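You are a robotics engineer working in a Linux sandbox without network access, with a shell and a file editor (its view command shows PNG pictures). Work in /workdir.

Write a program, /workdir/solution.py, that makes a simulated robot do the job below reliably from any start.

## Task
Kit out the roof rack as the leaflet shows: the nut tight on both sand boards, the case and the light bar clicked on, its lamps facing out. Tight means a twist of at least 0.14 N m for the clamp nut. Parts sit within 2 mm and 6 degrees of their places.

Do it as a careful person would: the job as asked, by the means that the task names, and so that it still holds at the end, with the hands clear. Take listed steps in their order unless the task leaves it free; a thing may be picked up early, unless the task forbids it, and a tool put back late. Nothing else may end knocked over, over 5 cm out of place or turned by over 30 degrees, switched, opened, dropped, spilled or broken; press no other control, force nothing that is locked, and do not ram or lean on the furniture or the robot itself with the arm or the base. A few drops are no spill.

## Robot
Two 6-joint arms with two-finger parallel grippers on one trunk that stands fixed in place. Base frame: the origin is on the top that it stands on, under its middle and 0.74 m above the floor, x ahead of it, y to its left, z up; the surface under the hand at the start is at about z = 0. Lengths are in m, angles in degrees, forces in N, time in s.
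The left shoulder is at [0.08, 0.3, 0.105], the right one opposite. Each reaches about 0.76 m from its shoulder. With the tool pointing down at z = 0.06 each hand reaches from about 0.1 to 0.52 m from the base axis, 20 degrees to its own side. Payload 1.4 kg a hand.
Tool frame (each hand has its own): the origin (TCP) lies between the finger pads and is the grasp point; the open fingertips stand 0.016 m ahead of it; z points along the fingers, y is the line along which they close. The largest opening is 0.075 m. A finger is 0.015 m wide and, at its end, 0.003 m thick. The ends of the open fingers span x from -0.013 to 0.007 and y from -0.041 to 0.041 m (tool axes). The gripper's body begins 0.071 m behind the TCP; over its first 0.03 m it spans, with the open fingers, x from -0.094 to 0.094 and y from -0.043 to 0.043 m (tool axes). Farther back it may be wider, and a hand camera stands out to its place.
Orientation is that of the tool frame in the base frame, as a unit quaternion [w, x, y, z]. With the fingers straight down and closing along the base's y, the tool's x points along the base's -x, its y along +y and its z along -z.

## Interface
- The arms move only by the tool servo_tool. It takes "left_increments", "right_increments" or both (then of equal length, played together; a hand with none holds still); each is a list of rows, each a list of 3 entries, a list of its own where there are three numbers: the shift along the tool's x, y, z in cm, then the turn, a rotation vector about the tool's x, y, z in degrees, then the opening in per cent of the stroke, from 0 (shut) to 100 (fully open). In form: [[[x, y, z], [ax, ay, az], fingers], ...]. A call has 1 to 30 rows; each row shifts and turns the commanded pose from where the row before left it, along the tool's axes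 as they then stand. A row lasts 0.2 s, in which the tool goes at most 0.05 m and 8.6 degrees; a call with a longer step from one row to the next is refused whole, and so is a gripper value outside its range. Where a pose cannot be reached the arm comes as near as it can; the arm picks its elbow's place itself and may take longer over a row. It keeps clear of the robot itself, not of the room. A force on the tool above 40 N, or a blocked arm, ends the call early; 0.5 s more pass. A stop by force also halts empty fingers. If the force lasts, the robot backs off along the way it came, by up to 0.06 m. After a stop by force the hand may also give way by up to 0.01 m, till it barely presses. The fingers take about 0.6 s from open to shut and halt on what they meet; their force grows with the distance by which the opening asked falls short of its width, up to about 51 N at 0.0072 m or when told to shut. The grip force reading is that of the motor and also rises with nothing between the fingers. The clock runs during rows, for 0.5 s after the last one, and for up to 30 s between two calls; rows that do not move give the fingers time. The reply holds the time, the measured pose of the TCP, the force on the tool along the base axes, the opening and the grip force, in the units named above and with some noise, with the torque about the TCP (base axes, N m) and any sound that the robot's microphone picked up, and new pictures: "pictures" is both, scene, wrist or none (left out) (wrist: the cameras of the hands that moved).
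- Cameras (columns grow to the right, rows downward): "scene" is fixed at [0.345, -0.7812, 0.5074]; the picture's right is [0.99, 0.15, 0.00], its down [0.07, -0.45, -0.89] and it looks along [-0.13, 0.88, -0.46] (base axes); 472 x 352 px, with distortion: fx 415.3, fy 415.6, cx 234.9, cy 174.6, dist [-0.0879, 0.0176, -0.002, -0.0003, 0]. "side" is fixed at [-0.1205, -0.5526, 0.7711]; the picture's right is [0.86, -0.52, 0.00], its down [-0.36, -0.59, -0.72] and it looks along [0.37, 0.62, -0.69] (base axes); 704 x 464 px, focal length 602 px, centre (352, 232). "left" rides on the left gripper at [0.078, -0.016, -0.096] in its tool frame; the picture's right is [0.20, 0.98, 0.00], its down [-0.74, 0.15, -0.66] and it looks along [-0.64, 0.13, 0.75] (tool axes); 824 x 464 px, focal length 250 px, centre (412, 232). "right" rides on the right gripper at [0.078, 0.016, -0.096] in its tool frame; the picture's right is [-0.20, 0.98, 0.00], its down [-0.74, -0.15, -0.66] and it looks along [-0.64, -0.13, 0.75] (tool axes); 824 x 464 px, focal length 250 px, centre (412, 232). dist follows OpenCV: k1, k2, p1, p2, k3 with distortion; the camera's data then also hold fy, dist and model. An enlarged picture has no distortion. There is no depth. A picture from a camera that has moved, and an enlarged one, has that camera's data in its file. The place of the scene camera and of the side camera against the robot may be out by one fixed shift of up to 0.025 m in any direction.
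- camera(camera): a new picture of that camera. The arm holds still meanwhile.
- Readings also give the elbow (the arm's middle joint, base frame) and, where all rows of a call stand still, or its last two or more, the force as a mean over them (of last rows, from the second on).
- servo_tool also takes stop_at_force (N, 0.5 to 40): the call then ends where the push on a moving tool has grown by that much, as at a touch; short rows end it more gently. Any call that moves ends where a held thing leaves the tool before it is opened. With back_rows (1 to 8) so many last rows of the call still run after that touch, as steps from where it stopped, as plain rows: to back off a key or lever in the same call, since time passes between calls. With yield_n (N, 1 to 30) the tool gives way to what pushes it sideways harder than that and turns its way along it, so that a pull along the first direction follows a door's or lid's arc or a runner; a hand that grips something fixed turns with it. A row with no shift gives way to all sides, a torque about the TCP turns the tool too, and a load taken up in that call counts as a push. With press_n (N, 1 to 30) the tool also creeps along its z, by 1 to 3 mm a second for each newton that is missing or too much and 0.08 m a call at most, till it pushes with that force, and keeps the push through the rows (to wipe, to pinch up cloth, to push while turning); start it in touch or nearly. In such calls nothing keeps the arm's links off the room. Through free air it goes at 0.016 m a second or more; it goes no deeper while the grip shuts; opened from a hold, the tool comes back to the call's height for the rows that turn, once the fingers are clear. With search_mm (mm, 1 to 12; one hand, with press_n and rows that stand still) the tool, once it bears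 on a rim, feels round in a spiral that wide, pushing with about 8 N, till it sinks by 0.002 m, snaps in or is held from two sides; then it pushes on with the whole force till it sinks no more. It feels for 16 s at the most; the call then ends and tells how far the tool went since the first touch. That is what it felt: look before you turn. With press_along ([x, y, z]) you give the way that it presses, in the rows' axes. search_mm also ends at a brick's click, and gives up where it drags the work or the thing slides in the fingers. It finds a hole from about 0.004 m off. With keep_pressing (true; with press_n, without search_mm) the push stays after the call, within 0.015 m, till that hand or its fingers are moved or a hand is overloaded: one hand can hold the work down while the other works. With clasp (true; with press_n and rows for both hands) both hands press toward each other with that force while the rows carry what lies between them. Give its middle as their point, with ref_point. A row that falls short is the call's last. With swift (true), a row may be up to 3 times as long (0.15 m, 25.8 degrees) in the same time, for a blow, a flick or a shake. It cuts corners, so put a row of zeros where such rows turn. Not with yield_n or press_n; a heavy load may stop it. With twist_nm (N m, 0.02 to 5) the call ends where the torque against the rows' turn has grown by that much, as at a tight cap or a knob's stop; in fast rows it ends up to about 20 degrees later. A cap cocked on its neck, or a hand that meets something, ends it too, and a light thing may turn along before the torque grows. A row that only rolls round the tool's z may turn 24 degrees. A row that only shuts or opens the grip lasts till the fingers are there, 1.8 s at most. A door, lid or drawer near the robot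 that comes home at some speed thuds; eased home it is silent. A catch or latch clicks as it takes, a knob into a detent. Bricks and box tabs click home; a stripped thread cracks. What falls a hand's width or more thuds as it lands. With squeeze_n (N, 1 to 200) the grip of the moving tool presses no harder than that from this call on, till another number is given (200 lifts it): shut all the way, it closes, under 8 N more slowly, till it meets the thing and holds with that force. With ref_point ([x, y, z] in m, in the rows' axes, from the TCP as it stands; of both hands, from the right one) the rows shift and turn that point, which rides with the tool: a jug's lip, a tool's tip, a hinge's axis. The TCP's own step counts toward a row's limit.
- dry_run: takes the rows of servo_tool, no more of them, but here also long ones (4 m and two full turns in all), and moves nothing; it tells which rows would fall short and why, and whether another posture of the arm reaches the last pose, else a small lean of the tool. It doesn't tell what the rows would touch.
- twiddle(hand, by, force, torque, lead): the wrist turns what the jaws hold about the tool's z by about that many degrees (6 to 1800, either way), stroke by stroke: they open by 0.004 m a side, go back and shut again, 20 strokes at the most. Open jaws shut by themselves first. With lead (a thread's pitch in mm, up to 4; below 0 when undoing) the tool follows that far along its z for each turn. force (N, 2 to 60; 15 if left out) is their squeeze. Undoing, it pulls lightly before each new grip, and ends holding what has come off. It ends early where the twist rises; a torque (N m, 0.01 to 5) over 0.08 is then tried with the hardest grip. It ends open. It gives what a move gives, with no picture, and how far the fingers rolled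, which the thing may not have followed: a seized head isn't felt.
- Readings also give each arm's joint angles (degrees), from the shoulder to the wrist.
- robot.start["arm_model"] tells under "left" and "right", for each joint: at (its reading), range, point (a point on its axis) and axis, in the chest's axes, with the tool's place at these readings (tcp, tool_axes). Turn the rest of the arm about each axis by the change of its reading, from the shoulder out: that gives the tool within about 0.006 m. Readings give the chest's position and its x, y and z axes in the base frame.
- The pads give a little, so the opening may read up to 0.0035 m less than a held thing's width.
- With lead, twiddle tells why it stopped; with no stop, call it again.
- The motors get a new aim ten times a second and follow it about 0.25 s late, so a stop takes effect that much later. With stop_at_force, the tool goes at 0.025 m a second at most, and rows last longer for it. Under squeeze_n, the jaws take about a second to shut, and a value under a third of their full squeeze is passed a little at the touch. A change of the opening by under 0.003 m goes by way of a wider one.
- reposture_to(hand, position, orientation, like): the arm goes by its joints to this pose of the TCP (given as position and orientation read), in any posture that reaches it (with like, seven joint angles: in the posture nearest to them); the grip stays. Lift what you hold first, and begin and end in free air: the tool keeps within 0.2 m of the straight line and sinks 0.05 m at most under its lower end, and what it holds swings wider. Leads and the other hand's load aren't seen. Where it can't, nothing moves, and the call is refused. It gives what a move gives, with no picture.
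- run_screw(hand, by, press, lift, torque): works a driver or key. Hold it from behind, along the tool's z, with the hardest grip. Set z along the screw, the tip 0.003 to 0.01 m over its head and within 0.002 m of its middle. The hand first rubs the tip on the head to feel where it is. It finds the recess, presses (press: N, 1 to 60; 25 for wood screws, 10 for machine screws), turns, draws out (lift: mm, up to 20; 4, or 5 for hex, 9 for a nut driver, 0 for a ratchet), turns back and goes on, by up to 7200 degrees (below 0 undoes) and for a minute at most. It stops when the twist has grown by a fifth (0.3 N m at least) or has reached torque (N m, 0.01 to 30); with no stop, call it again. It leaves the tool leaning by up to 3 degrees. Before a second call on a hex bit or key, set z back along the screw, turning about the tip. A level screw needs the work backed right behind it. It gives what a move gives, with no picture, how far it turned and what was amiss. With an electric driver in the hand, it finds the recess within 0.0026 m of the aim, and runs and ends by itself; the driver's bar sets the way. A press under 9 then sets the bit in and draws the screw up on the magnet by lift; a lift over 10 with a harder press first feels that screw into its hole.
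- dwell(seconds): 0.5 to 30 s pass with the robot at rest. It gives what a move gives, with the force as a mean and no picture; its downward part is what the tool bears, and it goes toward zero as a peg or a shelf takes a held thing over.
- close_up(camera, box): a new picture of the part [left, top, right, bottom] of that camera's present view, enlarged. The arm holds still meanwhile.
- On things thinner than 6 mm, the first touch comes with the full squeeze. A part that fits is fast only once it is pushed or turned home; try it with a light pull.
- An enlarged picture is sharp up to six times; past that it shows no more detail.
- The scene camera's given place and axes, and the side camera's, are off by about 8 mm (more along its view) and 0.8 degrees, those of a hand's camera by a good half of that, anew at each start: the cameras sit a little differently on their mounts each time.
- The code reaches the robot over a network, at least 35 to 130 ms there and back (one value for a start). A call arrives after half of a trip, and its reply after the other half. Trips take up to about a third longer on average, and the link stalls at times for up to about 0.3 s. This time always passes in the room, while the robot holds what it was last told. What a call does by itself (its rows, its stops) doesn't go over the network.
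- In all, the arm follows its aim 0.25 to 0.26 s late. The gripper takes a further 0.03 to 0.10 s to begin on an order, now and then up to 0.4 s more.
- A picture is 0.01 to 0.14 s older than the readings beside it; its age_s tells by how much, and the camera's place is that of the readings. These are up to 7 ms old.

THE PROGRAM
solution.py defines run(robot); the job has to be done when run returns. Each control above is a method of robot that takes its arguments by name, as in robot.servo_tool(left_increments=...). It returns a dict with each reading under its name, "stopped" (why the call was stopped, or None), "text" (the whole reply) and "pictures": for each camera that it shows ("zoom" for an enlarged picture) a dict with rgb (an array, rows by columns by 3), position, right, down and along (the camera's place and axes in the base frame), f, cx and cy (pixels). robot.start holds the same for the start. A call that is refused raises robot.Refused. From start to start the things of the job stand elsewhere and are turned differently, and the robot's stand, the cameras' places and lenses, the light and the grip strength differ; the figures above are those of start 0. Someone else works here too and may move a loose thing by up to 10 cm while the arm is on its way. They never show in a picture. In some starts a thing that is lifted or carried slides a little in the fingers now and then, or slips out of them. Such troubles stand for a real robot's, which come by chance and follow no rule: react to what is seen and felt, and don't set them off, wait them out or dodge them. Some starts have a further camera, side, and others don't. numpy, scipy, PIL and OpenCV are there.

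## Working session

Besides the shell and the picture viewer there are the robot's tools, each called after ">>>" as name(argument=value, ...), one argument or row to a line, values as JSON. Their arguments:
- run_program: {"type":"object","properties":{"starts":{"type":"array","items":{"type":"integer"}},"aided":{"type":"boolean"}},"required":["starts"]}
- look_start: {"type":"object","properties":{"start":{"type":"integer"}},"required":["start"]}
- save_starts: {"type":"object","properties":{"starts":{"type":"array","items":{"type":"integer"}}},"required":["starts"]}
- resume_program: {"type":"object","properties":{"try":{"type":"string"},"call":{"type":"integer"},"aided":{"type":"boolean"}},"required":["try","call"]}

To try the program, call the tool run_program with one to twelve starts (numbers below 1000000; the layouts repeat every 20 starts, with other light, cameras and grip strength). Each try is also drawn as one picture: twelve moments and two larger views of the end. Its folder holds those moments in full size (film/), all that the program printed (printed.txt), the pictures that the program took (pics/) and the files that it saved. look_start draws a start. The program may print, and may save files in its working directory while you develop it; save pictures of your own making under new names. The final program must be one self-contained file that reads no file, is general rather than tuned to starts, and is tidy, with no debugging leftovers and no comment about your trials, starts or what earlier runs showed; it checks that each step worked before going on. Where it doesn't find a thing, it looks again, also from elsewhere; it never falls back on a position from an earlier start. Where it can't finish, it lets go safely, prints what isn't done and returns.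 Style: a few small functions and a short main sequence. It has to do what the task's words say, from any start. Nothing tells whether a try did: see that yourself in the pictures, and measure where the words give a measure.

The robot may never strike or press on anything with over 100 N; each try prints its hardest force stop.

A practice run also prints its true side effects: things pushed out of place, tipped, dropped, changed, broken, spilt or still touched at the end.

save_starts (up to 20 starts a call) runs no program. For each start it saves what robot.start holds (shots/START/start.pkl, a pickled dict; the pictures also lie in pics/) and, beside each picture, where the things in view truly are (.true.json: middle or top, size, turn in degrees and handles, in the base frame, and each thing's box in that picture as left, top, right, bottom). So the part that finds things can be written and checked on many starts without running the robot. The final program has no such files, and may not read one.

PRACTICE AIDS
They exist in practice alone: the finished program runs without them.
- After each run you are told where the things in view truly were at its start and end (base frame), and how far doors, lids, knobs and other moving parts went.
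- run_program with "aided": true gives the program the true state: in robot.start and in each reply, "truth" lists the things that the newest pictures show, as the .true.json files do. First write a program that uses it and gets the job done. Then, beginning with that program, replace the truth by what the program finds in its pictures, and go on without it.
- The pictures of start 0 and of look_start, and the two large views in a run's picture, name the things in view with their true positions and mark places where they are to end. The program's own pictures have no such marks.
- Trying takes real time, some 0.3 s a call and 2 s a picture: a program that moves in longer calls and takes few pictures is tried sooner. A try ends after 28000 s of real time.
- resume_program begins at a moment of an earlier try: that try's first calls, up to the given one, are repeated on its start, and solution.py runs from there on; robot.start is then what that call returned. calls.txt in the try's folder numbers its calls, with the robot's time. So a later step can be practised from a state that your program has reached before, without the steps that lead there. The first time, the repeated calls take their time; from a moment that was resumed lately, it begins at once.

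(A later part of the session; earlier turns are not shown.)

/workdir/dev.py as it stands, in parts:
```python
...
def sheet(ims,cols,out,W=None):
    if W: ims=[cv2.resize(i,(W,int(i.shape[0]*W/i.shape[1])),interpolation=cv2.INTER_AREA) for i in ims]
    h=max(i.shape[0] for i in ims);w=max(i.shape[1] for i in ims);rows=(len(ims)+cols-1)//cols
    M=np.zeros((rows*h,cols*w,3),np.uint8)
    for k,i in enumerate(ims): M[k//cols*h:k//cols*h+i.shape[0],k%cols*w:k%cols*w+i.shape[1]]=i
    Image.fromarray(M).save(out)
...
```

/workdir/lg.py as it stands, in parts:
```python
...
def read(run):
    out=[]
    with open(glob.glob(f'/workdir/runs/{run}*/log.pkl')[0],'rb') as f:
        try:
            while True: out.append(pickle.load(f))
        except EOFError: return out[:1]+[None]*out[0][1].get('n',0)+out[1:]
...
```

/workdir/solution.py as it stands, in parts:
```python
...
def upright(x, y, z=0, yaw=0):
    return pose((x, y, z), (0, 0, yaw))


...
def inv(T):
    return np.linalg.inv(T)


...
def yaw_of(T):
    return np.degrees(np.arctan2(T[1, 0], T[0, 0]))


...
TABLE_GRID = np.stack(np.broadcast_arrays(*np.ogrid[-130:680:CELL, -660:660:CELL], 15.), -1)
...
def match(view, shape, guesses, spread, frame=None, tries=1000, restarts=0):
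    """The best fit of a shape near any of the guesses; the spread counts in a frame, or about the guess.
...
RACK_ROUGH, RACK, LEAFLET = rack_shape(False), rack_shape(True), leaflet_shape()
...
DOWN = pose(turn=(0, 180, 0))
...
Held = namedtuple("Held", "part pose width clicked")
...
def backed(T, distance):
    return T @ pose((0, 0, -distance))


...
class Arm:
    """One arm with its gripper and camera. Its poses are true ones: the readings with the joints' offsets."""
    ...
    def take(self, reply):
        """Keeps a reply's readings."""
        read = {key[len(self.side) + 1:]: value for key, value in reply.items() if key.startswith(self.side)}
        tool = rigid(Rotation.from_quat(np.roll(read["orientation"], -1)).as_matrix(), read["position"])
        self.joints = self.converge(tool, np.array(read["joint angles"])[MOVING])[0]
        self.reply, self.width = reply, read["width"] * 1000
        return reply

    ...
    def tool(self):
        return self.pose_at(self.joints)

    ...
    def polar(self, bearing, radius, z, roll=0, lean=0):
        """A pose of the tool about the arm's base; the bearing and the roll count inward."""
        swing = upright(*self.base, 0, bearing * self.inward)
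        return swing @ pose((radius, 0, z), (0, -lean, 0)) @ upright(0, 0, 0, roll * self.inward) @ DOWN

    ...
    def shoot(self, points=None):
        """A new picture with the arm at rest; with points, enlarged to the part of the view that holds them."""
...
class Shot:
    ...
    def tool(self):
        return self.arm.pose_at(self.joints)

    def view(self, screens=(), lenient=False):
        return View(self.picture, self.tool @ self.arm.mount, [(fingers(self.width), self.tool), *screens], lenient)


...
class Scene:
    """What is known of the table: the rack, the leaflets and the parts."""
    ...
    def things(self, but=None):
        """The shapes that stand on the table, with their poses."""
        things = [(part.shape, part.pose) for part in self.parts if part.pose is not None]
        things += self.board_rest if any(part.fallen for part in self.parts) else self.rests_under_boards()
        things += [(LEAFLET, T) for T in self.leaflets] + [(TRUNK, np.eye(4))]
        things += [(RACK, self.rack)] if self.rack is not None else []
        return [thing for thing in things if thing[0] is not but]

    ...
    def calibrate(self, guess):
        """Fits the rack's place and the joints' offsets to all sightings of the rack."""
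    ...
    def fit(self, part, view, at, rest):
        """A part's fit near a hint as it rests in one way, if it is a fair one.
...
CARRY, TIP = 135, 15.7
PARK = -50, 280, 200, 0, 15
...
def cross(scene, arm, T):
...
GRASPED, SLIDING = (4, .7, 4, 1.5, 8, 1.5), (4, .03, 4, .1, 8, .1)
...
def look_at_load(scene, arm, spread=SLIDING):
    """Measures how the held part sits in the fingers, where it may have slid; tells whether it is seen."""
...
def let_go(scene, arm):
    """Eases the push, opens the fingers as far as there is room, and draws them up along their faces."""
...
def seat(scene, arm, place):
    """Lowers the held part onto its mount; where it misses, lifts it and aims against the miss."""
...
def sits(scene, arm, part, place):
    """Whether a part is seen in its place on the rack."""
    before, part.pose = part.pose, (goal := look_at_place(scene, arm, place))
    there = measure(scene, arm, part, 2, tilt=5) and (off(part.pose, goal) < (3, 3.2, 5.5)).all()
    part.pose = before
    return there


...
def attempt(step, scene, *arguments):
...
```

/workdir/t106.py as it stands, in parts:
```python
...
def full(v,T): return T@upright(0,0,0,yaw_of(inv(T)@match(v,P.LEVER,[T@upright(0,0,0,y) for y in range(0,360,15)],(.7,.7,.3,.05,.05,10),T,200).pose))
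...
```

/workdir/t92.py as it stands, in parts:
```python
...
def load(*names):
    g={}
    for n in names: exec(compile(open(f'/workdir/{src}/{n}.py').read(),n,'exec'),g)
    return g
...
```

>>> run_program(
  starts=[115,126,128,129,130,131,132,133,134,135,136,137],
  aided=false,
)

```text
start 115: the program ran to its end; ended at 1215 s after 759 calls; force stops 0; side effects: none; picture: runs/042_start115/film.png
truly, at the start (base frame, m): sand board middle [0.252, 0.175, 0.017], turned 10.0 degrees; sand board middle [0.263, 0.117, 0.017], turned 10.0 degrees; model jerry can middle [0.202, -0.392, 0.024], turned 170.0 degrees; model jerry can middle [0.132, -0.068, 0.024], turned 53.0 degrees; model extinguisher middle [0.248, -0.37, 0.022], turned -143.0 degrees; model cool box middle [0.214, -0.287, 0.016], turned 114.0 degrees; clamp nut middle [0.467, 0.097, 0.006], turned 173.0 degrees; model cargo case middle [0.415, -0.348, 0.015], turned -19.0 degrees; light bar middle [0.198, 0.245, 0.011], turned -89.0 degrees; spur gear middle [0.351, 0.322, 0.02], turned -90.0 degrees; input gear middle [0.351, 0.398, 0.032], turned -90.0 degrees; gear block middle [0.313, 0.36, 0.006], turned -90.0 degrees; output gear middle [0.275, 0.322, 0.027], turned -90.0 degrees; thumb nut middle [0.423, 0.43, 0.006], turned -90.0 degrees; idler gear middle [0.275, 0.398, 0.027], turned -90.0 degrees; board rest middle [0.257, 0.146, 0.007], turned 10.0 degrees
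truly, at the end (base frame, m): sand board middle [0.288, -0.064, 0.043], turned -90.0 degrees; sand board middle [0.288, -0.064, 0.037], turned -90.0 degrees; model jerry can middle [0.28, -0.179, 0.053], turned -90.0 degrees; model jerry can middle [0.324, -0.178, 0.053], turned -90.0 degrees; model extinguisher middle [0.378, -0.183, 0.051], turned -90.0 degrees; model cool box middle [0.366, -0.121, 0.045], turned -90.0 degrees; clamp nut middle [0.288, -0.065, 0.052], turned 6.0 degrees; model cargo case middle [0.366, -0.04, 0.044], turned 91.0 degrees; light bar middle [0.33, 0.027, 0.04], turned -90.0 degrees; idler gear middle [0.275, 0.398, 0.027], turned -90.0 degrees; input gear middle [0.351, 0.398, 0.032], turned -90.0 degrees; gear block middle [0.313, 0.36, 0.006], turned -90.0 degrees; top plate middle [0.405, 0.56, 0.005], turned -87.0 degrees; output gear middle [0.275, 0.322, 0.027], turned -90.0 degrees; thumb nut middle [0.423, 0.43, 0.006], turned -90.0 degrees; spur gear middle [0.351, 0.322, 0.02], turned -90.0 degrees
The clamp nut is down and withstands a twist of 0.2 N m.
The rack is kitted out.

start 126: the program ran to its end; ended at 1065 s after 705 calls; force stops 0; side effects: none; picture: runs/042_start126/film.png
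truly, at the start (base frame, m): sand board middle [0.322, 0.272, 0.017], turned -10.0 degrees; sand board middle [0.312, 0.214, 0.017], turned -10.0 degrees; model jerry can middle [0.077, -0.114, 0.024], turned 79.0 degrees; model jerry can middle [0.423, -0.189, 0.024], turned -39.0 degrees; model extinguisher middle [0.234, -0.19, 0.022], turned -40.0 degrees; model cool box middle [0.435, -0.294, 0.016], turned 28.0 degrees; clamp nut middle [0.435, 0.216, 0.006], turned 88.0 degrees; model cargo case middle [0.341, -0.237, 0.015], turned -89.0 degrees; light bar middle [0.561, 0.266, 0.011], turned 93.0 degrees; board rest middle [0.317, 0.243, 0.007], turned -10.0 degrees; spur gear middle [0.351, 0.422, 0.02], turned -90.0 degrees; output gear middle [0.275, 0.422, 0.027], turned -90.0 degrees; gear block middle [0.313, 0.46, 0.006], turned -90.0 degrees; input gear middle [0.351, 0.498, 0.032], turned -90.0 degrees; idler gear middle [0.275, 0.498, 0.027], turned -90.0 degrees; thumb nut middle [0.423, 0.53, 0.006], turned -90.0 degrees
truly, at the end (base frame, m): sand board middle [0.289, 0.036, 0.043], turned -90.0 degrees; sand board middle [0.288, 0.035, 0.037], turned -90.0 degrees; model jerry can middle [0.28, -0.079, 0.053], turned -91.0 degrees; model jerry can middle [0.324, -0.079, 0.053], turned -90.0 degrees; model extinguisher middle [0.378, -0.083, 0.051], turned -90.0 degrees; model cool box middle [0.366, -0.021, 0.045], turned 90.0 degrees; clamp nut middle [0.288, 0.035, 0.052], turned 17.0 degrees; model cargo case middle [0.366, 0.06, 0.044], turned -90.0 degrees; light bar middle [0.33, 0.127, 0.04], turned -90.0 degrees; idler gear middle [0.275, 0.498, 0.027], turned -90.0 degrees; output gear middle [0.275, 0.422, 0.027], turned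 -90.0 degrees; input gear middle [0.351, 0.498, 0.032], turned -90.0 degrees; gear block middle [0.313, 0.46, 0.006], turned -90.0 degrees; spur gear middle [0.351, 0.422, 0.02], turned -90.0 degrees; thumb nut middle [0.423, 0.53, 0.006], turned -90.0 degrees; orange t-shirt middle [0.2, -0.753, 0.026]
the second sand board slipped out of the fingers
the left arm was stopped: stopped in row 2 (left hand): the held thing left the tool; the commanded pose is now the measured one
the clamp nut is no longer there
The clamp nut is down and withstands a twist of 0.2 N m.
The rack is kitted out.

start 128: the program ran to its end; ended at 1089 s after 701 calls; force stops 0; side effects: none; picture: runs/042_start128/film.png
truly, at the start (base frame, m): sand board middle [0.39, 0.214, 0.017], turned 3.0 degrees; sand board middle [0.394, 0.156, 0.017], turned 3.0 degrees; model jerry can middle [0.402, -0.414, 0.024], turned 78.0 degrees; model jerry can middle [0.145, -0.27, 0.024], turned -85.0 degrees; model extinguisher middle [0.24, -0.293, 0.022], turned -22.0 degrees; model cool box middle [0.372, -0.325, 0.016], turned -179.0 degrees; clamp nut middle [0.13, -0.044, 0.006], turned 12.0 degrees; model cargo case middle [0.13, -0.198, 0.015], turned -4.0 degrees; light bar middle [0.453, -0.018, 0.011], turned -7.0 degrees; spur gear middle [0.351, 0.322, 0.02], turned -90.0 degrees; input gear middle [0.351, 0.398, 0.032], turned -90.0 degrees; gear block middle [0.313, 0.36, 0.006], turned -90.0 degrees; board rest middle [0.392, 0.185, 0.007], turned 3.0 degrees; output gear middle [0.275, 0.322, 0.027], turned -90.0 degrees; thumb nut middle [0.423, 0.43, 0.006], turned -90.0 degrees; idler gear middle [0.275, 0.398, 0.027], turned -90.0 degrees
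truly, at the end (base frame, m): sand board middle [0.288, -0.065, 0.043], turned -90.0 degrees; sand board middle [0.288, -0.065, 0.037], turned -90.0 degrees; model jerry can middle [0.28, -0.179, 0.053], turned -89.0 degrees; model jerry can middle [0.324, -0.179, 0.053], turned -90.0 degrees; model extinguisher middle [0.378, -0.183, 0.051], turned -90.0 degrees; model cool box middle [0.366, -0.121, 0.045], turned -90.0 degrees; clamp nut middle [0.288, -0.065, 0.052], turned -27.0 degrees; model cargo case middle [0.366, -0.04, 0.044], turned 90.0 degrees; light bar middle [0.33, 0.027, 0.04], turned -90.0 degrees; idler gear middle [0.275, 0.398, 0.027], turned -90.0 degrees; input gear middle [0.351, 0.398, 0.032], turned -90.0 degrees; gear block middle [0.313, 0.36, 0.006], turned -90.0 degrees; top plate middle [0.405, 0.56, 0.005], turned -87.0 degrees; output gear middle [0.275, 0.322, 0.027], turned -90.0 degrees; thumb nut middle [0.423, 0.43, 0.006], turned -90.0 degrees; spur gear middle [0.351, 0.322, 0.02], turned -90.0 degrees
The clamp nut is down and withstands a twist of 0.2 N m.
The rack is kitted out.

start 129: the program ran to its end; ended at 965 s after 609 calls; force stops 0; side effects: none; picture: runs/042_start129/film.png
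truly, at the start (base frame, m): sand board middle [0.269, 0.284, 0.017], turned 21.0 degrees; sand board middle [0.29, 0.23, 0.017], turned 21.0 degrees; model jerry can middle [0.404, -0.291, 0.024], turned -13.0 degrees; model jerry can middle [0.141, -0.043, 0.024], turned -12.0 degrees; model extinguisher middle [0.253, -0.185, 0.022], turned -127.0 degrees; model cool box middle [0.264, -0.295, 0.016], turned -100.0 degrees; clamp nut middle [0.414, 0.2, 0.006], turned 20.0 degrees; model cargo case middle [0.395, -0.224, 0.015], turned 10.0 degrees; light bar middle [0.517, 0.335, 0.011], turned -63.0 degrees; board rest middle [0.28, 0.257, 0.007], turned 21.0 degrees; spur gear middle [0.351, 0.422, 0.02], turned -90.0 degrees; output gear middle [0.275, 0.422, 0.027], turned -90.0 degrees; gear block middle [0.313, 0.46, 0.006], turned -90.0 degrees; input gear middle [0.351, 0.498, 0.032], turned -90.0 degrees; idler gear middle [0.275, 0.498, 0.027], turned -90.0 degrees; thumb nut middle [0.423, 0.53, 0.006], turned -90.0 degrees
truly, at the end (base frame, m): sand board middle [0.289, 0.035, 0.043], turned -90.0 degrees; sand board middle [0.288, 0.034, 0.037], turned -90.0 degrees; model jerry can middle [0.28, -0.079, 0.053], turned -90.0 degrees; model jerry can middle [0.324, -0.079, 0.053], turned -90.0 degrees; model extinguisher middle [0.378, -0.083, 0.051], turned -90.0 degrees; model cool box middle [0.366, -0.021, 0.045], turned -90.0 degrees; clamp nut middle [0.288, 0.035, 0.052], turned 128.0 degrees; model cargo case middle [0.366, 0.06, 0.044], turned 90.0 degrees; light bar middle [0.33, 0.127, 0.04], turned -90.0 degrees; idler gear middle [0.275, 0.498, 0.027], turned -90.0 degrees; input gear middle [0.351, 0.498, 0.032], turned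 -90.0 degrees; output gear middle [0.275, 0.422, 0.027], turned -90.0 degrees; gear block middle [0.313, 0.46, 0.006], turned -90.0 degrees; spur gear middle [0.351, 0.422, 0.02], turned -90.0 degrees; thumb nut middle [0.423, 0.53, 0.006], turned -90.0 degrees; top plate middle [0.405, 0.66, 0.005], turned -87.0 degrees
The clamp nut is down and withstands a twist of 0.2 N m.
The rack is kitted out.

start 130: the program ran to its end; ended at 1089 s after 674 calls; force stops 0; side effects: none; picture: runs/042_start130/film.png
truly, at the start (base frame, m): sand board middle [0.226, 0.316, 0.017], turned -10.0 degrees; sand board middle [0.216, 0.259, 0.017], turned -10.0 degrees; model jerry can middle [0.357, -0.359, 0.024], turned -17.0 degrees; model jerry can middle [0.483, 0.044, 0.024], turned 116.0 degrees; model extinguisher middle [0.194, -0.139, 0.022], turned 175.0 degrees; model cool box middle [0.191, -0.039, 0.016], turned 163.0 degrees; clamp nut middle [0.349, 0.285, 0.006], turned 167.0 degrees; model cargo case middle [0.377, -0.198, 0.015], turned 118.0 degrees; light bar middle [0.43, 0.251, 0.011], turned -130.0 degrees; spur gear middle [0.351, 0.422, 0.02], turned -90.0 degrees; output gear middle [0.275, 0.422, 0.027], turned -90.0 degrees; board rest middle [0.221, 0.287, 0.007], turned -10.0 degrees; gear block middle [0.313, 0.46, 0.006], turned -90.0 degrees; input gear middle [0.351, 0.498, 0.032], turned -90.0 degrees; idler gear middle [0.275, 0.498, 0.027], turned -90.0 degrees; thumb nut middle [0.423, 0.53, 0.006], turned -90.0 degrees
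truly, at the end (base frame, m): sand board middle [0.289, 0.035, 0.043], turned -90.0 degrees; sand board middle [0.288, 0.035, 0.037], turned -90.0 degrees; model jerry can middle [0.28, -0.079, 0.053], turned -90.0 degrees; model jerry can middle [0.324, -0.079, 0.053], turned -90.0 degrees; model extinguisher middle [0.378, -0.083, 0.051], turned -90.0 degrees; model cool box middle [0.366, -0.021, 0.045], turned 90.0 degrees; clamp nut middle [0.288, 0.035, 0.052], turned 86.0 degrees; model cargo case middle [0.366, 0.06, 0.044], turned -90.0 degrees; light bar middle [0.33, 0.127, 0.04], turned -90.0 degrees; idler gear middle [0.275, 0.498, 0.027], turned -90.0 degrees; output gear middle [0.275, 0.422, 0.027], turned -90.0 degrees; input gear middle [0.351, 0.498, 0.032], turned -90.0 degrees; gear block middle [0.313, 0.46, 0.006], turned -90.0 degrees; spur gear middle [0.351, 0.422, 0.02], turned -90.0 degrees; thumb nut middle [0.423, 0.53, 0.006], turned -90.0 degrees; orange t-shirt middle [0.2, -0.753, 0.026]
The clamp nut is down and withstands a twist of 0.2 N m.
The rack is kitted out.

start 131: the program ran to its end; ended at 992 s after 625 calls; force stops 0; side effects: none; picture: runs/042_start131/film.png
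truly, at the start (base frame, m): sand board middle [0.275, 0.183, 0.017], turned 0.0 degrees; sand board middle [0.274, 0.125, 0.017], turned 0.0 degrees; model jerry can middle [0.271, -0.29, 0.024], turned -74.0 degrees; model jerry can middle [0.487, -0.332, 0.024], turned 53.0 degrees; model extinguisher middle [0.185, -0.03, 0.022], turned -120.0 degrees; model cool box middle [0.181, -0.41, 0.016], turned -12.0 degrees; clamp nut middle [0.183, 0.07, 0.006], turned -58.0 degrees; model cargo case middle [0.423, -0.408, 0.015], turned 92.0 degrees; light bar middle [0.394, 0.144, 0.011], turned -174.0 degrees; spur gear middle [0.351, 0.322, 0.02], turned -90.0 degrees; input gear middle [0.351, 0.398, 0.032], turned -90.0 degrees; gear block middle [0.313, 0.36, 0.006], turned -90.0 degrees; output gear middle [0.275, 0.322, 0.027], turned -90.0 degrees; thumb nut middle [0.423, 0.43, 0.006], turned -90.0 degrees; idler gear middle [0.275, 0.398, 0.027], turned -90.0 degrees; board rest middle [0.275, 0.154, 0.007], turned 0.0 degrees
truly, at the end (base frame, m): sand board middle [0.289, -0.064, 0.037], turned -90.0 degrees; sand board middle [0.289, -0.064, 0.043], turned -90.0 degrees; model jerry can middle [0.28, -0.178, 0.053], turned -90.0 degrees; model jerry can middle [0.324, -0.179, 0.053], turned -90.0 degrees; model extinguisher middle [0.378, -0.183, 0.051], turned -90.0 degrees; model cool box middle [0.366, -0.121, 0.045], turned 90.0 degrees; clamp nut middle [0.288, -0.065, 0.052], turned -92.0 degrees; model cargo case middle [0.366, -0.04, 0.044], turned -90.0 degrees; light bar middle [0.33, 0.027, 0.04], turned -90.0 degrees; idler gear middle [0.275, 0.398, 0.027], turned -90.0 degrees; input gear middle [0.351, 0.398, 0.032], turned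 -90.0 degrees; gear block middle [0.313, 0.36, 0.006], turned -90.0 degrees; top plate middle [0.405, 0.56, 0.005], turned -87.0 degrees; output gear middle [0.275, 0.322, 0.027], turned -90.0 degrees; thumb nut middle [0.423, 0.43, 0.006], turned -90.0 degrees; spur gear middle [0.351, 0.322, 0.02], turned -90.0 degrees
The clamp nut is down and withstands a twist of 0.2 N m.
The rack is kitted out.

start 132: the program ran to its end; ended at 1125 s after 678 calls; force stops 0; side effects: none; picture: runs/042_start132/film.png
truly, at the start (base frame, m): sand board middle [0.255, 0.419, 0.017], turned -21.0 degrees; sand board middle [0.234, 0.365, 0.017], turned -21.0 degrees; model jerry can middle [0.06, -0.113, 0.024], turned 6.0 degrees; model jerry can middle [0.46, 0.063, 0.024], turned 150.0 degrees; model extinguisher middle [0.286, -0.202, 0.022], turned -175.0 degrees; model cool box middle [0.406, -0.27, 0.016], turned -158.0 degrees; model cargo case middle [0.461, -0.121, 0.015], turned 1.0 degrees; light bar middle [0.465, 0.222, 0.011], turned 155.0 degrees; board rest middle [0.244, 0.392, 0.007], turned -21.0 degrees; spur gear middle [0.351, 0.522, 0.02], turned -90.0 degrees; roof rack leaflet middle [0.62, 0.146, 0.133], turned -91.0 degrees; output gear middle [0.275, 0.522, 0.027], turned -90.0 degrees; gear block middle [0.313, 0.56, 0.006], turned -90.0 degrees; input gear middle [0.351, 0.598, 0.032], turned -90.0 degrees; idler gear middle [0.275, 0.598, 0.027], turned -90.0 degrees; thumb nut middle [0.423, 0.63, 0.006], turned -90.0 degrees
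truly, at the end (base frame, m): sand board middle [0.288, 0.136, 0.043], turned -91.0 degrees; sand board middle [0.288, 0.134, 0.037], turned -90.0 degrees; model jerry can middle [0.28, 0.022, 0.053], turned -90.0 degrees; model jerry can middle [0.324, 0.021, 0.053], turned -90.0 degrees; model extinguisher middle [0.378, 0.017, 0.051], turned -90.0 degrees; model cool box middle [0.366, 0.079, 0.045], turned -90.0 degrees; model cargo case middle [0.366, 0.16, 0.044], turned 90.0 degrees; light bar middle [0.33, 0.227, 0.04], turned -90.0 degrees; output gear middle [0.275, 0.522, 0.027], turned -90.0 degrees; idler gear middle [0.275, 0.598, 0.027], turned -90.0 degrees; gear block middle [0.313, 0.56, 0.006], turned -90.0 degrees; spur gear middle [0.351, 0.522, 0.02], turned -90.0 degrees; input gear middle [0.351, 0.598, 0.032], turned -90.0 degrees; board rest middle [0.244, 0.392, 0.007], turned -21.0 degrees; orange t-shirt middle [0.2, -0.653, 0.026]; top plate middle [0.405, 0.76, 0.005], turned -87.0 degrees
the first sand board slipped out of the fingers
the left arm was stopped: stopped in row 1 (left hand): the held thing left the tool; the commanded pose is now the measured one
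The clamp nut is down and withstands a twist of 0.2 N m.
the light bar is no longer there
The rack is kitted out.

start 133: the program ran to its end; ended at 994 s after 645 calls; force stops 0; side effects: none; picture: runs/042_start133/film.png
truly, at the start (base frame, m): sand board middle [0.288, 0.18, 0.017], turned 16.0 degrees; sand board middle [0.304, 0.124, 0.017], turned 16.0 degrees; model jerry can middle [0.162, -0.158, 0.024], turned 168.0 degrees; model jerry can middle [0.393, -0.449, 0.024], turned -69.0 degrees; model extinguisher middle [0.182, -0.211, 0.022], turned 130.0 degrees; model cool box middle [0.214, -0.311, 0.016], turned -108.0 degrees; clamp nut middle [0.451, -0.115, 0.006], turned -148.0 degrees; model cargo case middle [0.409, -0.305, 0.015], turned -84.0 degrees; light bar middle [0.464, 0.082, 0.011], turned 169.0 degrees; spur gear middle [0.351, 0.322, 0.02], turned -90.0 degrees; input gear middle [0.351, 0.398, 0.032], turned -90.0 degrees; gear block middle [0.313, 0.36, 0.006], turned -90.0 degrees; output gear middle [0.275, 0.322, 0.027], turned -90.0 degrees; thumb nut middle [0.423, 0.43, 0.006], turned -90.0 degrees; idler gear middle [0.275, 0.398, 0.027], turned -90.0 degrees; board rest middle [0.296, 0.152, 0.007], turned 16.0 degrees
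truly, at the end (base frame, m): sand board middle [0.288, -0.064, 0.037], turned -90.0 degrees; sand board middle [0.289, -0.064, 0.043], turned -90.0 degrees; model jerry can middle [0.28, -0.179, 0.053], turned -91.0 degrees; model jerry can middle [0.324, -0.178, 0.053], turned -90.0 degrees; model extinguisher middle [0.378, -0.183, 0.051], turned -90.0 degrees; model cool box middle [0.365, -0.121, 0.045], turned -90.0 degrees; clamp nut middle [0.288, -0.065, 0.052], turned 179.0 degrees; model cargo case middle [0.366, -0.04, 0.044], turned 90.0 degrees; light bar middle [0.33, 0.027, 0.04], turned -90.0 degrees; idler gear middle [0.275, 0.398, 0.027], turned -90.0 degrees; gear block middle [0.313, 0.36, 0.006], turned -90.0 degrees; top plate middle [0.405, 0.56, 0.005], turned -87.0 degrees; output gear middle [0.275, 0.322, 0.027], turned -90.0 degrees; spur gear middle [0.351, 0.322, 0.02], turned -90.0 degrees; bearing board middle [0.31, 0.76, 0.008], turned -90.0 degrees; gearbox leaflet middle [0.594, 0.56, 0.133], turned -90.0 degrees
The clamp nut is down and withstands a twist of 0.2 N m.
The rack is kitted out.

start 134: the program ran to its end; ended at 963 s after 627 calls; force stops 0; side effects: none; picture: runs/042_start134/film.png
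truly, at the start (base frame, m): sand board middle [0.255, 0.317, 0.017], turned -27.0 degrees; sand board middle [0.229, 0.266, 0.017], turned -27.0 degrees; model jerry can middle [0.342, -0.217, 0.024], turned 130.0 degrees; model jerry can middle [0.253, -0.322, 0.024], turned 153.0 degrees; model extinguisher middle [0.417, 0.026, 0.022], turned 6.0 degrees; model cool box middle [0.133, -0.075, 0.016], turned -160.0 degrees; clamp nut middle [0.171, 0.164, 0.006], turned -20.0 degrees; model cargo case middle [0.136, -0.164, 0.015], turned -153.0 degrees; light bar middle [0.51, 0.211, 0.011], turned -94.0 degrees; spur gear middle [0.301, 0.422, 0.02], turned -90.0 degrees; board rest middle [0.242, 0.291, 0.007], turned -27.0 degrees; output gear middle [0.225, 0.422, 0.027], turned -90.0 degrees; gear block middle [0.263, 0.46, 0.006], turned -90.0 degrees; input gear middle [0.301, 0.498, 0.032], turned -90.0 degrees; thumb nut middle [0.373, 0.53, 0.006], turned -90.0 degrees; idler gear middle [0.225, 0.498, 0.027], turned -90.0 degrees
truly, at the end (base frame, m): sand board middle [0.238, 0.034, 0.037], turned -90.0 degrees; sand board middle [0.238, 0.034, 0.043], turned -90.0 degrees; model jerry can middle [0.23, -0.078, 0.053], turned -89.0 degrees; model jerry can middle [0.274, -0.078, 0.053], turned -90.0 degrees; model extinguisher middle [0.328, -0.083, 0.051], turned -91.0 degrees; model cool box middle [0.316, -0.021, 0.045], turned -90.0 degrees; clamp nut middle [0.238, 0.035, 0.052], turned -145.0 degrees; model cargo case middle [0.316, 0.06, 0.044], turned 90.0 degrees; light bar middle [0.28, 0.127, 0.04], turned -90.0 degrees; idler gear middle [0.225, 0.498, 0.027], turned -90.0 degrees; input gear middle [0.301, 0.498, 0.032],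 turned -90.0 degrees; output gear middle [0.225, 0.422, 0.027], turned -90.0 degrees; gear block middle [0.263, 0.46, 0.006], turned -90.0 degrees; spur gear middle [0.301, 0.422, 0.02], turned -90.0 degrees; thumb nut middle [0.373, 0.53, 0.006], turned -90.0 degrees; top plate middle [0.355, 0.66, 0.005], turned -87.0 degrees
The clamp nut is down and withstands a twist of 0.2 N m.
The rack is kitted out.

start 135: the program ran to its end; ended at 1065 s after 677 calls; force stops 0; side effects: none; picture: runs/042_start135/film.png
truly, at the start (base frame, m): sand board middle [0.252, 0.175, 0.017], turned 10.0 degrees; sand board middle [0.263, 0.117, 0.017], turned 10.0 degrees; model jerry can middle [0.202, -0.392, 0.024], turned 170.0 degrees; model jerry can middle [0.132, -0.068, 0.024], turned 53.0 degrees; model extinguisher middle [0.248, -0.37, 0.022], turned -143.0 degrees; model cool box middle [0.214, -0.287, 0.016], turned 114.0 degrees; clamp nut middle [0.467, 0.097, 0.006], turned 173.0 degrees; model cargo case middle [0.415, -0.348, 0.015], turned -19.0 degrees; light bar middle [0.198, 0.245, 0.011], turned -89.0 degrees; spur gear middle [0.351, 0.322, 0.02], turned -90.0 degrees; input gear middle [0.351, 0.398, 0.032], turned -90.0 degrees; gear block middle [0.313, 0.36, 0.006], turned -90.0 degrees; output gear middle [0.275, 0.322, 0.027], turned -90.0 degrees; thumb nut middle [0.423, 0.43, 0.006], turned -90.0 degrees; idler gear middle [0.275, 0.398, 0.027], turned -90.0 degrees; board rest middle [0.257, 0.146, 0.007], turned 10.0 degrees
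truly, at the end (base frame, m): sand board middle [0.288, -0.064, 0.043], turned -90.0 degrees; sand board middle [0.288, -0.064, 0.037], turned -90.0 degrees; model jerry can middle [0.28, -0.179, 0.053], turned -89.0 degrees; model jerry can middle [0.324, -0.178, 0.053], turned -90.0 degrees; model extinguisher middle [0.378, -0.183, 0.051], turned -90.0 degrees; model cool box middle [0.366, -0.121, 0.045], turned -91.0 degrees; clamp nut middle [0.288, -0.065, 0.052], turned 0.0 degrees; model cargo case middle [0.366, -0.04, 0.044], turned 90.0 degrees; light bar middle [0.33, 0.027, 0.04], turned -90.0 degrees; idler gear middle [0.275, 0.398, 0.027], turned -90.0 degrees; input gear middle [0.351, 0.398, 0.032], turned -90.0 degrees; gear block middle [0.313, 0.36, 0.006], turned -90.0 degrees; top plate middle [0.405, 0.56, 0.005], turned -87.0 degrees; output gear middle [0.275, 0.322, 0.027], turned -90.0 degrees; thumb nut middle [0.423, 0.43, 0.006], turned -90.0 degrees; spur gear middle [0.351, 0.322, 0.02], turned -90.0 degrees
The clamp nut is down and withstands a twist of 0.2 N m.
The rack is kitted out.

start 136: the program ran to its end; ended at 1114 s after 668 calls; force stops 0; side effects: none; picture: runs/042_start136/film.png
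truly, at the start (base frame, m): sand board middle [0.206, 0.156, 0.017], turned -6.0 degrees; sand board middle [0.2, 0.098, 0.017], turned -6.0 degrees; model jerry can middle [0.435, -0.325, 0.024], turned -5.0 degrees; model jerry can middle [0.328, -0.483, 0.024], turned 30.0 degrees; model extinguisher middle [0.303, -0.35, 0.022], turned 32.0 degrees; model cool box middle [0.168, -0.327, 0.016], turned 11.0 degrees; clamp nut middle [0.424, 0.053, 0.006], turned 53.0 degrees; model cargo case middle [0.168, -0.225, 0.015], turned -100.0 degrees; light bar middle [0.374, 0.1, 0.011], turned -93.0 degrees; spur gear middle [0.351, 0.272, 0.02], turned -90.0 degrees; input gear middle [0.351, 0.348, 0.032], turned -90.0 degrees; gear block middle [0.313, 0.31, 0.006], turned -90.0 degrees; thumb nut middle [0.423, 0.38, 0.006], turned -90.0 degrees; output gear middle [0.275, 0.272, 0.027], turned -90.0 degrees; idler gear middle [0.275, 0.348, 0.027], turned -90.0 degrees; top plate middle [0.405, 0.51, 0.005], turned -87.0 degrees
truly, at the end (base frame, m): sand board middle [0.288, -0.114, 0.043], turned -90.0 degrees; sand board middle [0.288, -0.114, 0.037], turned -90.0 degrees; model jerry can middle [0.28, -0.229, 0.053], turned -90.0 degrees; model jerry can middle [0.324, -0.228, 0.053], turned -90.0 degrees; model extinguisher middle [0.378, -0.233, 0.051], turned -90.0 degrees; model cool box middle [0.366, -0.171, 0.045], turned -90.0 degrees; clamp nut middle [0.288, -0.115, 0.052], turned -125.0 degrees; model cargo case middle [0.366, -0.09, 0.044], turned -90.0 degrees; light bar middle [0.33, -0.023, 0.04], turned -90.0 degrees; idler gear middle [0.275, 0.348, 0.027], turned -90.0 degrees; top plate middle [0.405, 0.51, 0.005], turned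 -87.0 degrees; input gear middle [0.351, 0.348, 0.032], turned -90.0 degrees; bearing board middle [0.31, 0.71, 0.008], turned -90.0 degrees; gear block middle [0.313, 0.31, 0.006], turned -90.0 degrees; output gear middle [0.275, 0.272, 0.027], turned -90.0 degrees; spur gear middle [0.351, 0.272, 0.02], turned -90.0 degrees
The clamp nut is down and withstands a twist of 0.2 N m.
The rack is kitted out.

start 137: the program ran to its end; ended at 1361 s after 785 calls; force stops 0; side effects: none; picture: runs/042_start137/film.png
truly, at the start (base frame, m): sand board middle [0.216, 0.361, 0.017], turned 10.0 degrees; sand board middle [0.227, 0.304, 0.017], turned 10.0 degrees; model jerry can middle [0.177, 0.008, 0.024], turned -57.0 degrees; model jerry can middle [0.236, -0.126, 0.024], turned 94.0 degrees; model extinguisher middle [0.191, -0.212, 0.022], turned 119.0 degrees; model cool box middle [0.33, -0.148, 0.016], turned 12.0 degrees; clamp nut middle [0.425, 0.371, 0.006], turned -37.0 degrees; model cargo case middle [0.121, 0.088, 0.015], turned 141.0 degrees; light bar middle [0.562, 0.376, 0.011], turned 78.0 degrees; spur gear middle [0.351, 0.472, 0.02], turned -90.0 degrees; board rest middle [0.222, 0.332, 0.007], turned 10.0 degrees; output gear middle [0.275, 0.472, 0.027], turned -90.0 degrees; gear block middle [0.313, 0.51, 0.006], turned -90.0 degrees; input gear middle [0.351, 0.548, 0.032], turned -90.0 degrees; idler gear middle [0.275, 0.548, 0.027], turned -90.0 degrees; thumb nut middle [0.423, 0.58, 0.006], turned -90.0 degrees
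truly, at the end (base frame, m): sand board middle [0.288, 0.084, 0.043], turned -91.0 degrees; sand board middle [0.288, 0.085, 0.037], turned -91.0 degrees; model jerry can middle [0.28, -0.029, 0.053], turned -90.0 degrees; model jerry can middle [0.324, -0.029, 0.053], turned -90.0 degrees; model extinguisher middle [0.378, -0.033, 0.051], turned -90.0 degrees; model cool box middle [0.366, 0.029, 0.045], turned 90.0 degrees; clamp nut middle [0.288, 0.085, 0.052], turned 135.0 degrees; model cargo case middle [0.366, 0.11, 0.044], turned 90.0 degrees; light bar middle [0.33, 0.177, 0.04], turned -90.0 degrees; idler gear middle [0.275, 0.548, 0.027], turned -90.0 degrees; output gear middle [0.275, 0.472, 0.027], turned -90.0 degrees; input gear middle [0.351, 0.548, 0.032], turned -90.0 degrees; gear block middle [0.313, 0.51, 0.006], turned -90.0 degrees; spur gear middle [0.351, 0.472, 0.02], turned -90.0 degrees; orange t-shirt middle [0.2, -0.703, 0.026]; thumb nut middle [0.423, 0.58, 0.006], turned -90.0 degrees
The clamp nut is down and withstands a twist of 0.2 N m.
the light bar is no longer there
the light bar slipped out of the fingers
The rack is kitted out.
```

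```bash
cd /workdir; python - <<'E'
import glob,cv2
from dev import sheet
def pics(r): return sorted(glob.glob(f'runs/{r}/pics/*.png'),key=lambda f:int(f.split('/')[-1].split('_')[0]))
a=pics('042_start115');k=max(i for i,f in enumerate(a) if 'zoom' not in f);print(len(a)-k,[f.split('/')[-1] for f in a if 'zoom' not in f][-14:])
b=pics('042_start132');full=[i for i,f in enumerate(b) if 'zoom' not in f];print([b[i].split('/')[-1] for i in full][-16:])
ims=[]
for f in a[k+2:]+b[full[-7]-3:full[-7]]+b[-2:-1]:
    im=cv2.imread(f)[...,::-1].copy();cv2.putText(im,f.split('/')[1][-3:]+' '+f.split('/')[-1][:-4],(5,40),0,1.4,(255,255,0),3);ims.append(im)
sheet(ims,4,'pics/a.png',460)
E
```

```text
13 ['284_right.png', '287_right.png', '290_right.png', '295_left.png', '298_left.png', '301_left.png', '305_left.png', '512_left.png', '541_left.png', '585_right.png', '624_right.png', '677_right.png', '718_right.png', '762_right.png']
['097_left.png', '101_left.png', '104_left.png', '109_left.png', '129_left.png', '180_left.png', '225_left.png', '424_left.png', '433_left.png', '440_left.png', '443_left.png', '487_right.png', '541_right.png', '590_left.png', '640_right.png', '688_right.png']
```

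View /workdir/pics/a.png

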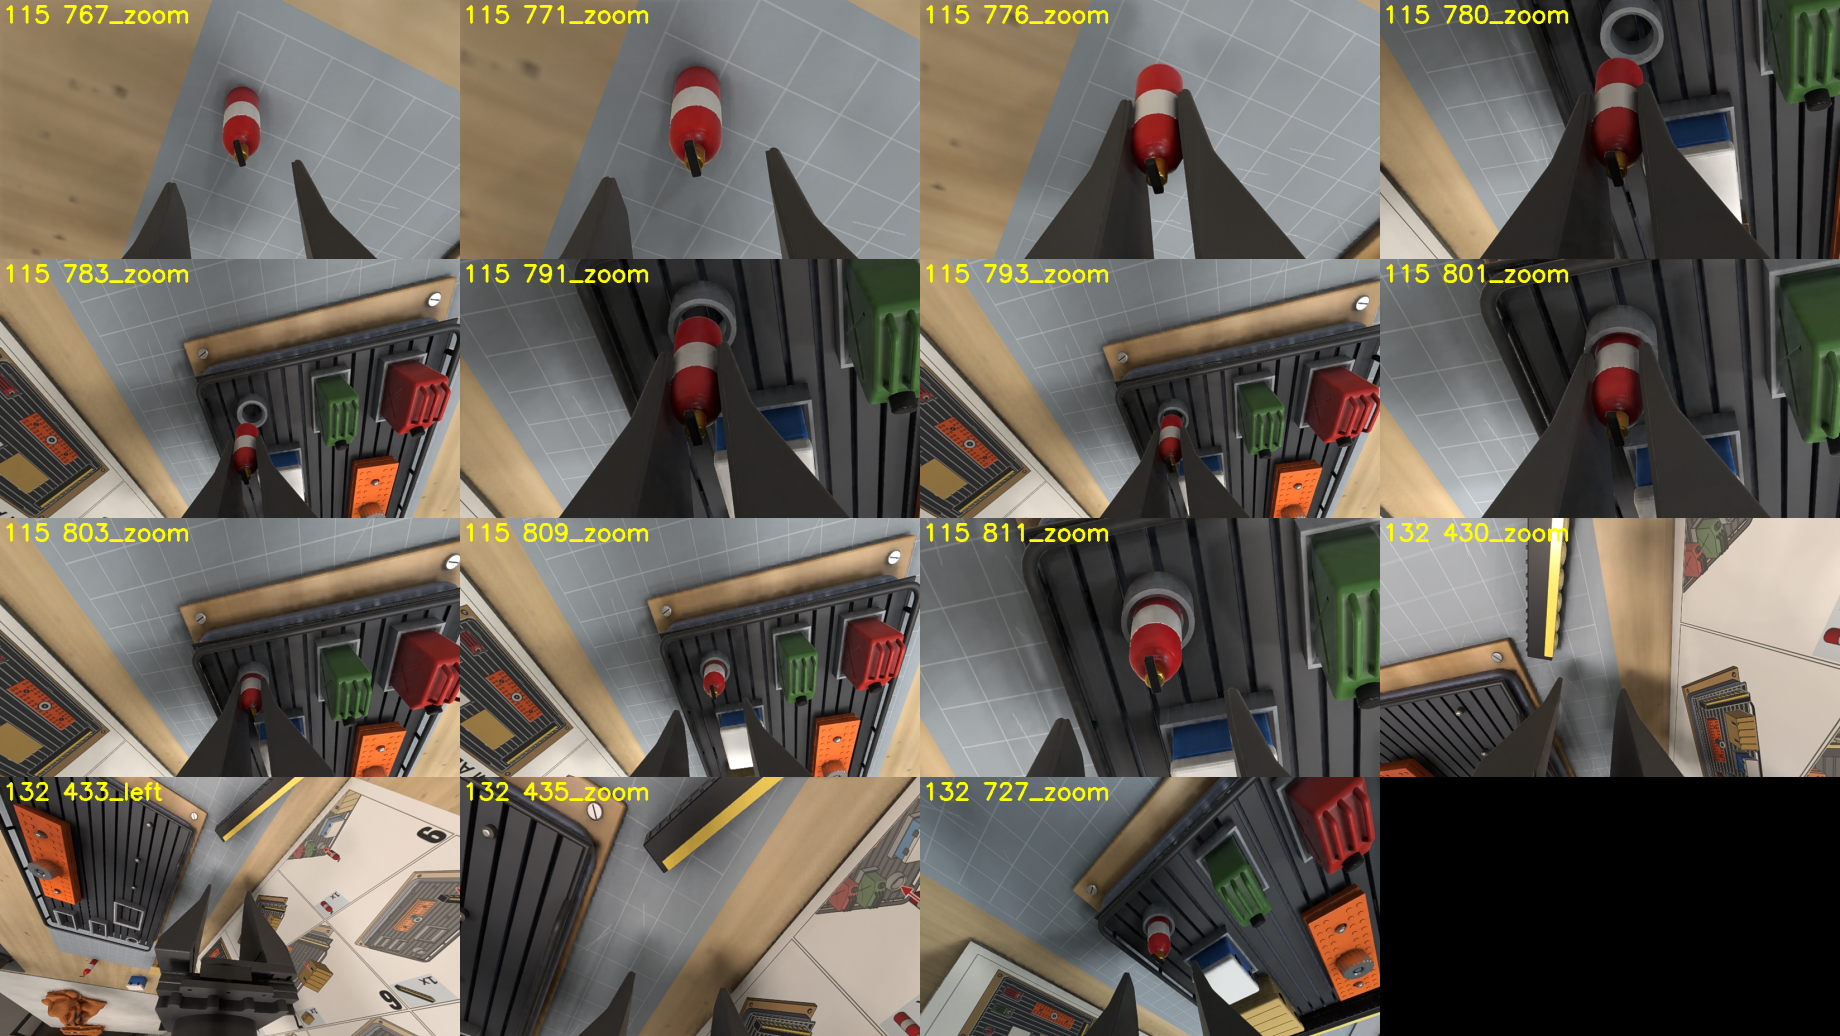

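>>> save_starts(
  starts=[115],
)

```text
shots/115: start.pkl, pics/000_scene.true.json, pics/000_right.true.json, pics/000_left.true.json, pics/000_side.true.json
```

```bash
cd /workdir && cmp solution.py old/solution_042.py && cat > x_roll.py <<'E'
exec(open('/workdir/old/solution_042.py').read())
import pickle
BLIND=False
def run(robot):
    class R: start=pickle.load(open('/workdir/shots/115/start.pkl','rb'))
    scene=Scene([Arm(R,'right'),Arm(R,'left')])
    now=robot.dwell(seconds=.5)
    for a in scene.arms: a.robot=robot;a.take(now)
    scene.rack=upright(288,-65);scene.room=np.full(TABLE_GRID.shape[:2],30.)
    for p in scene.parts[:-1]: p.pose=scene.rack@p.place;p.done=True
    part=scene.parts[-1];arm=scene.arms[0];arm.opening=0
    grasp=backed(upright(0,0,23,yaw_of(arm.tool@DOWN)+90)@DOWN,TIP-5)
    arm.held=Held(part,inv(grasp),arm.width,False)
    part.refined=lambda view,at:at
    look_at_load(scene,arm,GRASPED)
    shot=arm.shoot();fit=match(shot.view(scene.things(RACK)),RACK_ROUGH,[scene.rack],(9,9,6,2.5,2.5,4),upright(*shot.tool[:3,3]),1500,60)
    scene.sightings.append((arm,shot.joints,inv(shot.tool)@fit.pose));scene.calibrate(scene.rack)
    for p in scene.parts[:-1]: p.pose=scene.rack@p.place
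    print('rack',round(fit.share,2),scene.rack[:2,3].round(1),'believed yaw',round(yaw_of(arm.tool@arm.held.pose),1))
    if not BLIND: del part.refined
    seat(scene,arm,part.place);let_go(scene,arm)
    if BLIND: del part.refined
    part.done=bool(sits(scene,arm,part,part.place));part.fallen=not part.done
    print('sits',part.done)
    for _ in range(4):
        if not part.done: attempt(mount,scene,part)
    print('done',part.done)
    cross(scene,arm,arm.polar(*PARK))
E
cp x_roll.py solution.py
```

```text
(no output)
```

>>> resume_program(
  try="041_start115",
  call=671,
  aided=false,
)

```text
start 115: the program ran to its end; ended at 1090 s after 30 calls; force stops 0; side effects: none; picture: runs/044_start115/film.png
truly, at the start (base frame, m): sand board middle [0.252, 0.175, 0.017], turned 10.0 degrees; sand board middle [0.263, 0.117, 0.017], turned 10.0 degrees; model jerry can middle [0.202, -0.392, 0.024], turned 170.0 degrees; model jerry can middle [0.132, -0.068, 0.024], turned 53.0 degrees; model extinguisher middle [0.248, -0.37, 0.022], turned -143.0 degrees; model cool box middle [0.214, -0.287, 0.016], turned 114.0 degrees; clamp nut middle [0.467, 0.097, 0.006], turned 173.0 degrees; model cargo case middle [0.415, -0.348, 0.015], turned -19.0 degrees; light bar middle [0.198, 0.245, 0.011], turned -89.0 degrees; spur gear middle [0.351, 0.322, 0.02], turned -90.0 degrees; input gear middle [0.351, 0.398, 0.032], turned -90.0 degrees; gear block middle [0.313, 0.36, 0.006], turned -90.0 degrees; output gear middle [0.275, 0.322, 0.027], turned -90.0 degrees; thumb nut middle [0.423, 0.43, 0.006], turned -90.0 degrees; idler gear middle [0.275, 0.398, 0.027], turned -90.0 degrees; board rest middle [0.257, 0.146, 0.007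], turned 10.0 degrees
truly, at the end (base frame, m): sand board middle [0.288, -0.064, 0.043], turned -90.0 degrees; sand board middle [0.288, -0.064, 0.037], turned -90.0 degrees; model jerry can middle [0.28, -0.179, 0.053], turned -90.0 degrees; model jerry can middle [0.324, -0.179, 0.053], turned -90.0 degrees; model extinguisher middle [0.378, -0.183, 0.051], turned -90.0 degrees; model cool box middle [0.366, -0.121, 0.045], turned -90.0 degrees; clamp nut middle [0.288, -0.065, 0.052], turned 18.0 degrees; model cargo case middle [0.366, -0.04, 0.044], turned 90.0 degrees; light bar middle [0.33, 0.027, 0.04], turned -90.0 degrees; idler gear middle [0.275, 0.398, 0.027], turned -90.0 degrees; input gear middle [0.351, 0.398, 0.032], turned -90.0 degrees; gear block middle [0.313, 0.36, 0.006], turned -90.0 degrees; top plate middle [0.405, 0.56, 0.005], turned -87.0 degrees; output gear middle [0.275, 0.322, 0.027], turned -90.0 degrees; thumb nut middle [0.423, 0.43, 0.006], turned -90.0 degrees; spur gear middle [0.351, 0.322, 0.02], turned -90.0 degrees
rack 0.91 [292.  -68.4] believed yaw -90.0
sits True
done True
```

```bash
cd /workdir && sed 's/^BLIND=False/BLIND=True/' x_roll.py > solution.py
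```

```text
(no output)
```

>>> resume_program(
  try="041_start115",
  call=671,
  aided=false,
)

```text
start 115: the program ran to its end; ended at 1518 s after 287 calls; force stops 0; side effects: none; picture: runs/045_start115/film.png
truly, at the start (base frame, m): sand board middle [0.252, 0.175, 0.017], turned 10.0 degrees; sand board middle [0.263, 0.117, 0.017], turned 10.0 degrees; model jerry can middle [0.202, -0.392, 0.024], turned 170.0 degrees; model jerry can middle [0.132, -0.068, 0.024], turned 53.0 degrees; model extinguisher middle [0.248, -0.37, 0.022], turned -143.0 degrees; model cool box middle [0.214, -0.287, 0.016], turned 114.0 degrees; clamp nut middle [0.467, 0.097, 0.006], turned 173.0 degrees; model cargo case middle [0.415, -0.348, 0.015], turned -19.0 degrees; light bar middle [0.198, 0.245, 0.011], turned -89.0 degrees; spur gear middle [0.351, 0.322, 0.02], turned -90.0 degrees; input gear middle [0.351, 0.398, 0.032], turned -90.0 degrees; gear block middle [0.313, 0.36, 0.006], turned -90.0 degrees; output gear middle [0.275, 0.322, 0.027], turned -90.0 degrees; thumb nut middle [0.423, 0.43, 0.006], turned -90.0 degrees; idler gear middle [0.275, 0.398, 0.027], turned -90.0 degrees; board rest middle [0.257, 0.146, 0.007], turned 10.0 degrees
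truly, at the end (base frame, m): sand board middle [0.288, -0.064, 0.043], turned -90.0 degrees; sand board middle [0.288, -0.064, 0.037], turned -90.0 degrees; model jerry can middle [0.28, -0.179, 0.053], turned -90.0 degrees; model jerry can middle [0.324, -0.179, 0.053], turned -90.0 degrees; model extinguisher middle [0.378, -0.183, 0.051], turned -90.0 degrees; model cool box middle [0.366, -0.121, 0.045], turned -90.0 degrees; clamp nut middle [0.288, -0.065, 0.052], turned 18.0 degrees; model cargo case middle [0.366, -0.04, 0.044], turned 90.0 degrees; light bar middle [0.33, 0.027, 0.04], turned -90.0 degrees; idler gear middle [0.275, 0.398, 0.027], turned -90.0 degrees; input gear middle [0.351, 0.398, 0.032], turned -90.0 degrees; top plate middle [0.405, 0.56, 0.005], turned -87.0 degrees; gear block middle [0.313, 0.36, 0.006], turned -90.0 degrees; output gear middle [0.275, 0.322, 0.027], turned -90.0 degrees; thumb nut middle [0.423, 0.43, 0.006], turned -90.0 degrees; spur gear middle [0.351, 0.322, 0.02], turned -90.0 degrees
rack 0.91 [292.8 -69.5] believed yaw -90.0
sits False
done True
```

```bash
cd /workdir && cp old/solution_042.py solution.py && cmp solution.py runs/042_start137/solution.py && echo restored
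```

```text
restored
```

```bash
cd /workdir && python - <<'E'
import glob,cv2
from dev import sheet
a=sorted(glob.glob('runs/045_start115/pics/*.png'),key=lambda f:int(f.split('/')[-1].split('_')[0]))
print(' '.join(f.split('/')[-1][:-4].replace('_zoom','z').replace('_right','R').replace('_left','L') for f in a))
z=[f for f in a if 'zoom' in f][8:]
ims=[]
for f in z[:24]:
    im=cv2.imread(f)[...,::-1].copy();cv2.putText(im,f.split('/')[-1][:-4],(5,50),0,1.8,(255,255,0),4);ims.append(im)
sheet(ims,6,'pics/a.png',300)
E
```

```text
728z 730R 733z 735z 739z 741z 744z 746z 752z 754z 758R 762R 766z 770R 772z 775R 778R 781R 784R 787R 790R 793R 797R 800R 803R 808L 811L 814L 818L 821L 824L 827L 830L 833L 836L 840R 843R 846R 850L 854L 857L 862R 864z 868R 871z 874R 877R 880R 884R 888R 891R 894R 897R 900R 903R 907L 910L 913L 917L 921L 924L 928L 932L 935L 938L 943R 946R 949R 953L 956L 959L 965R 967z 969z 971z 973z 976z 980z 988z 991z 993z 999z 1001z 1006z 1008z 1015z 1017z
```

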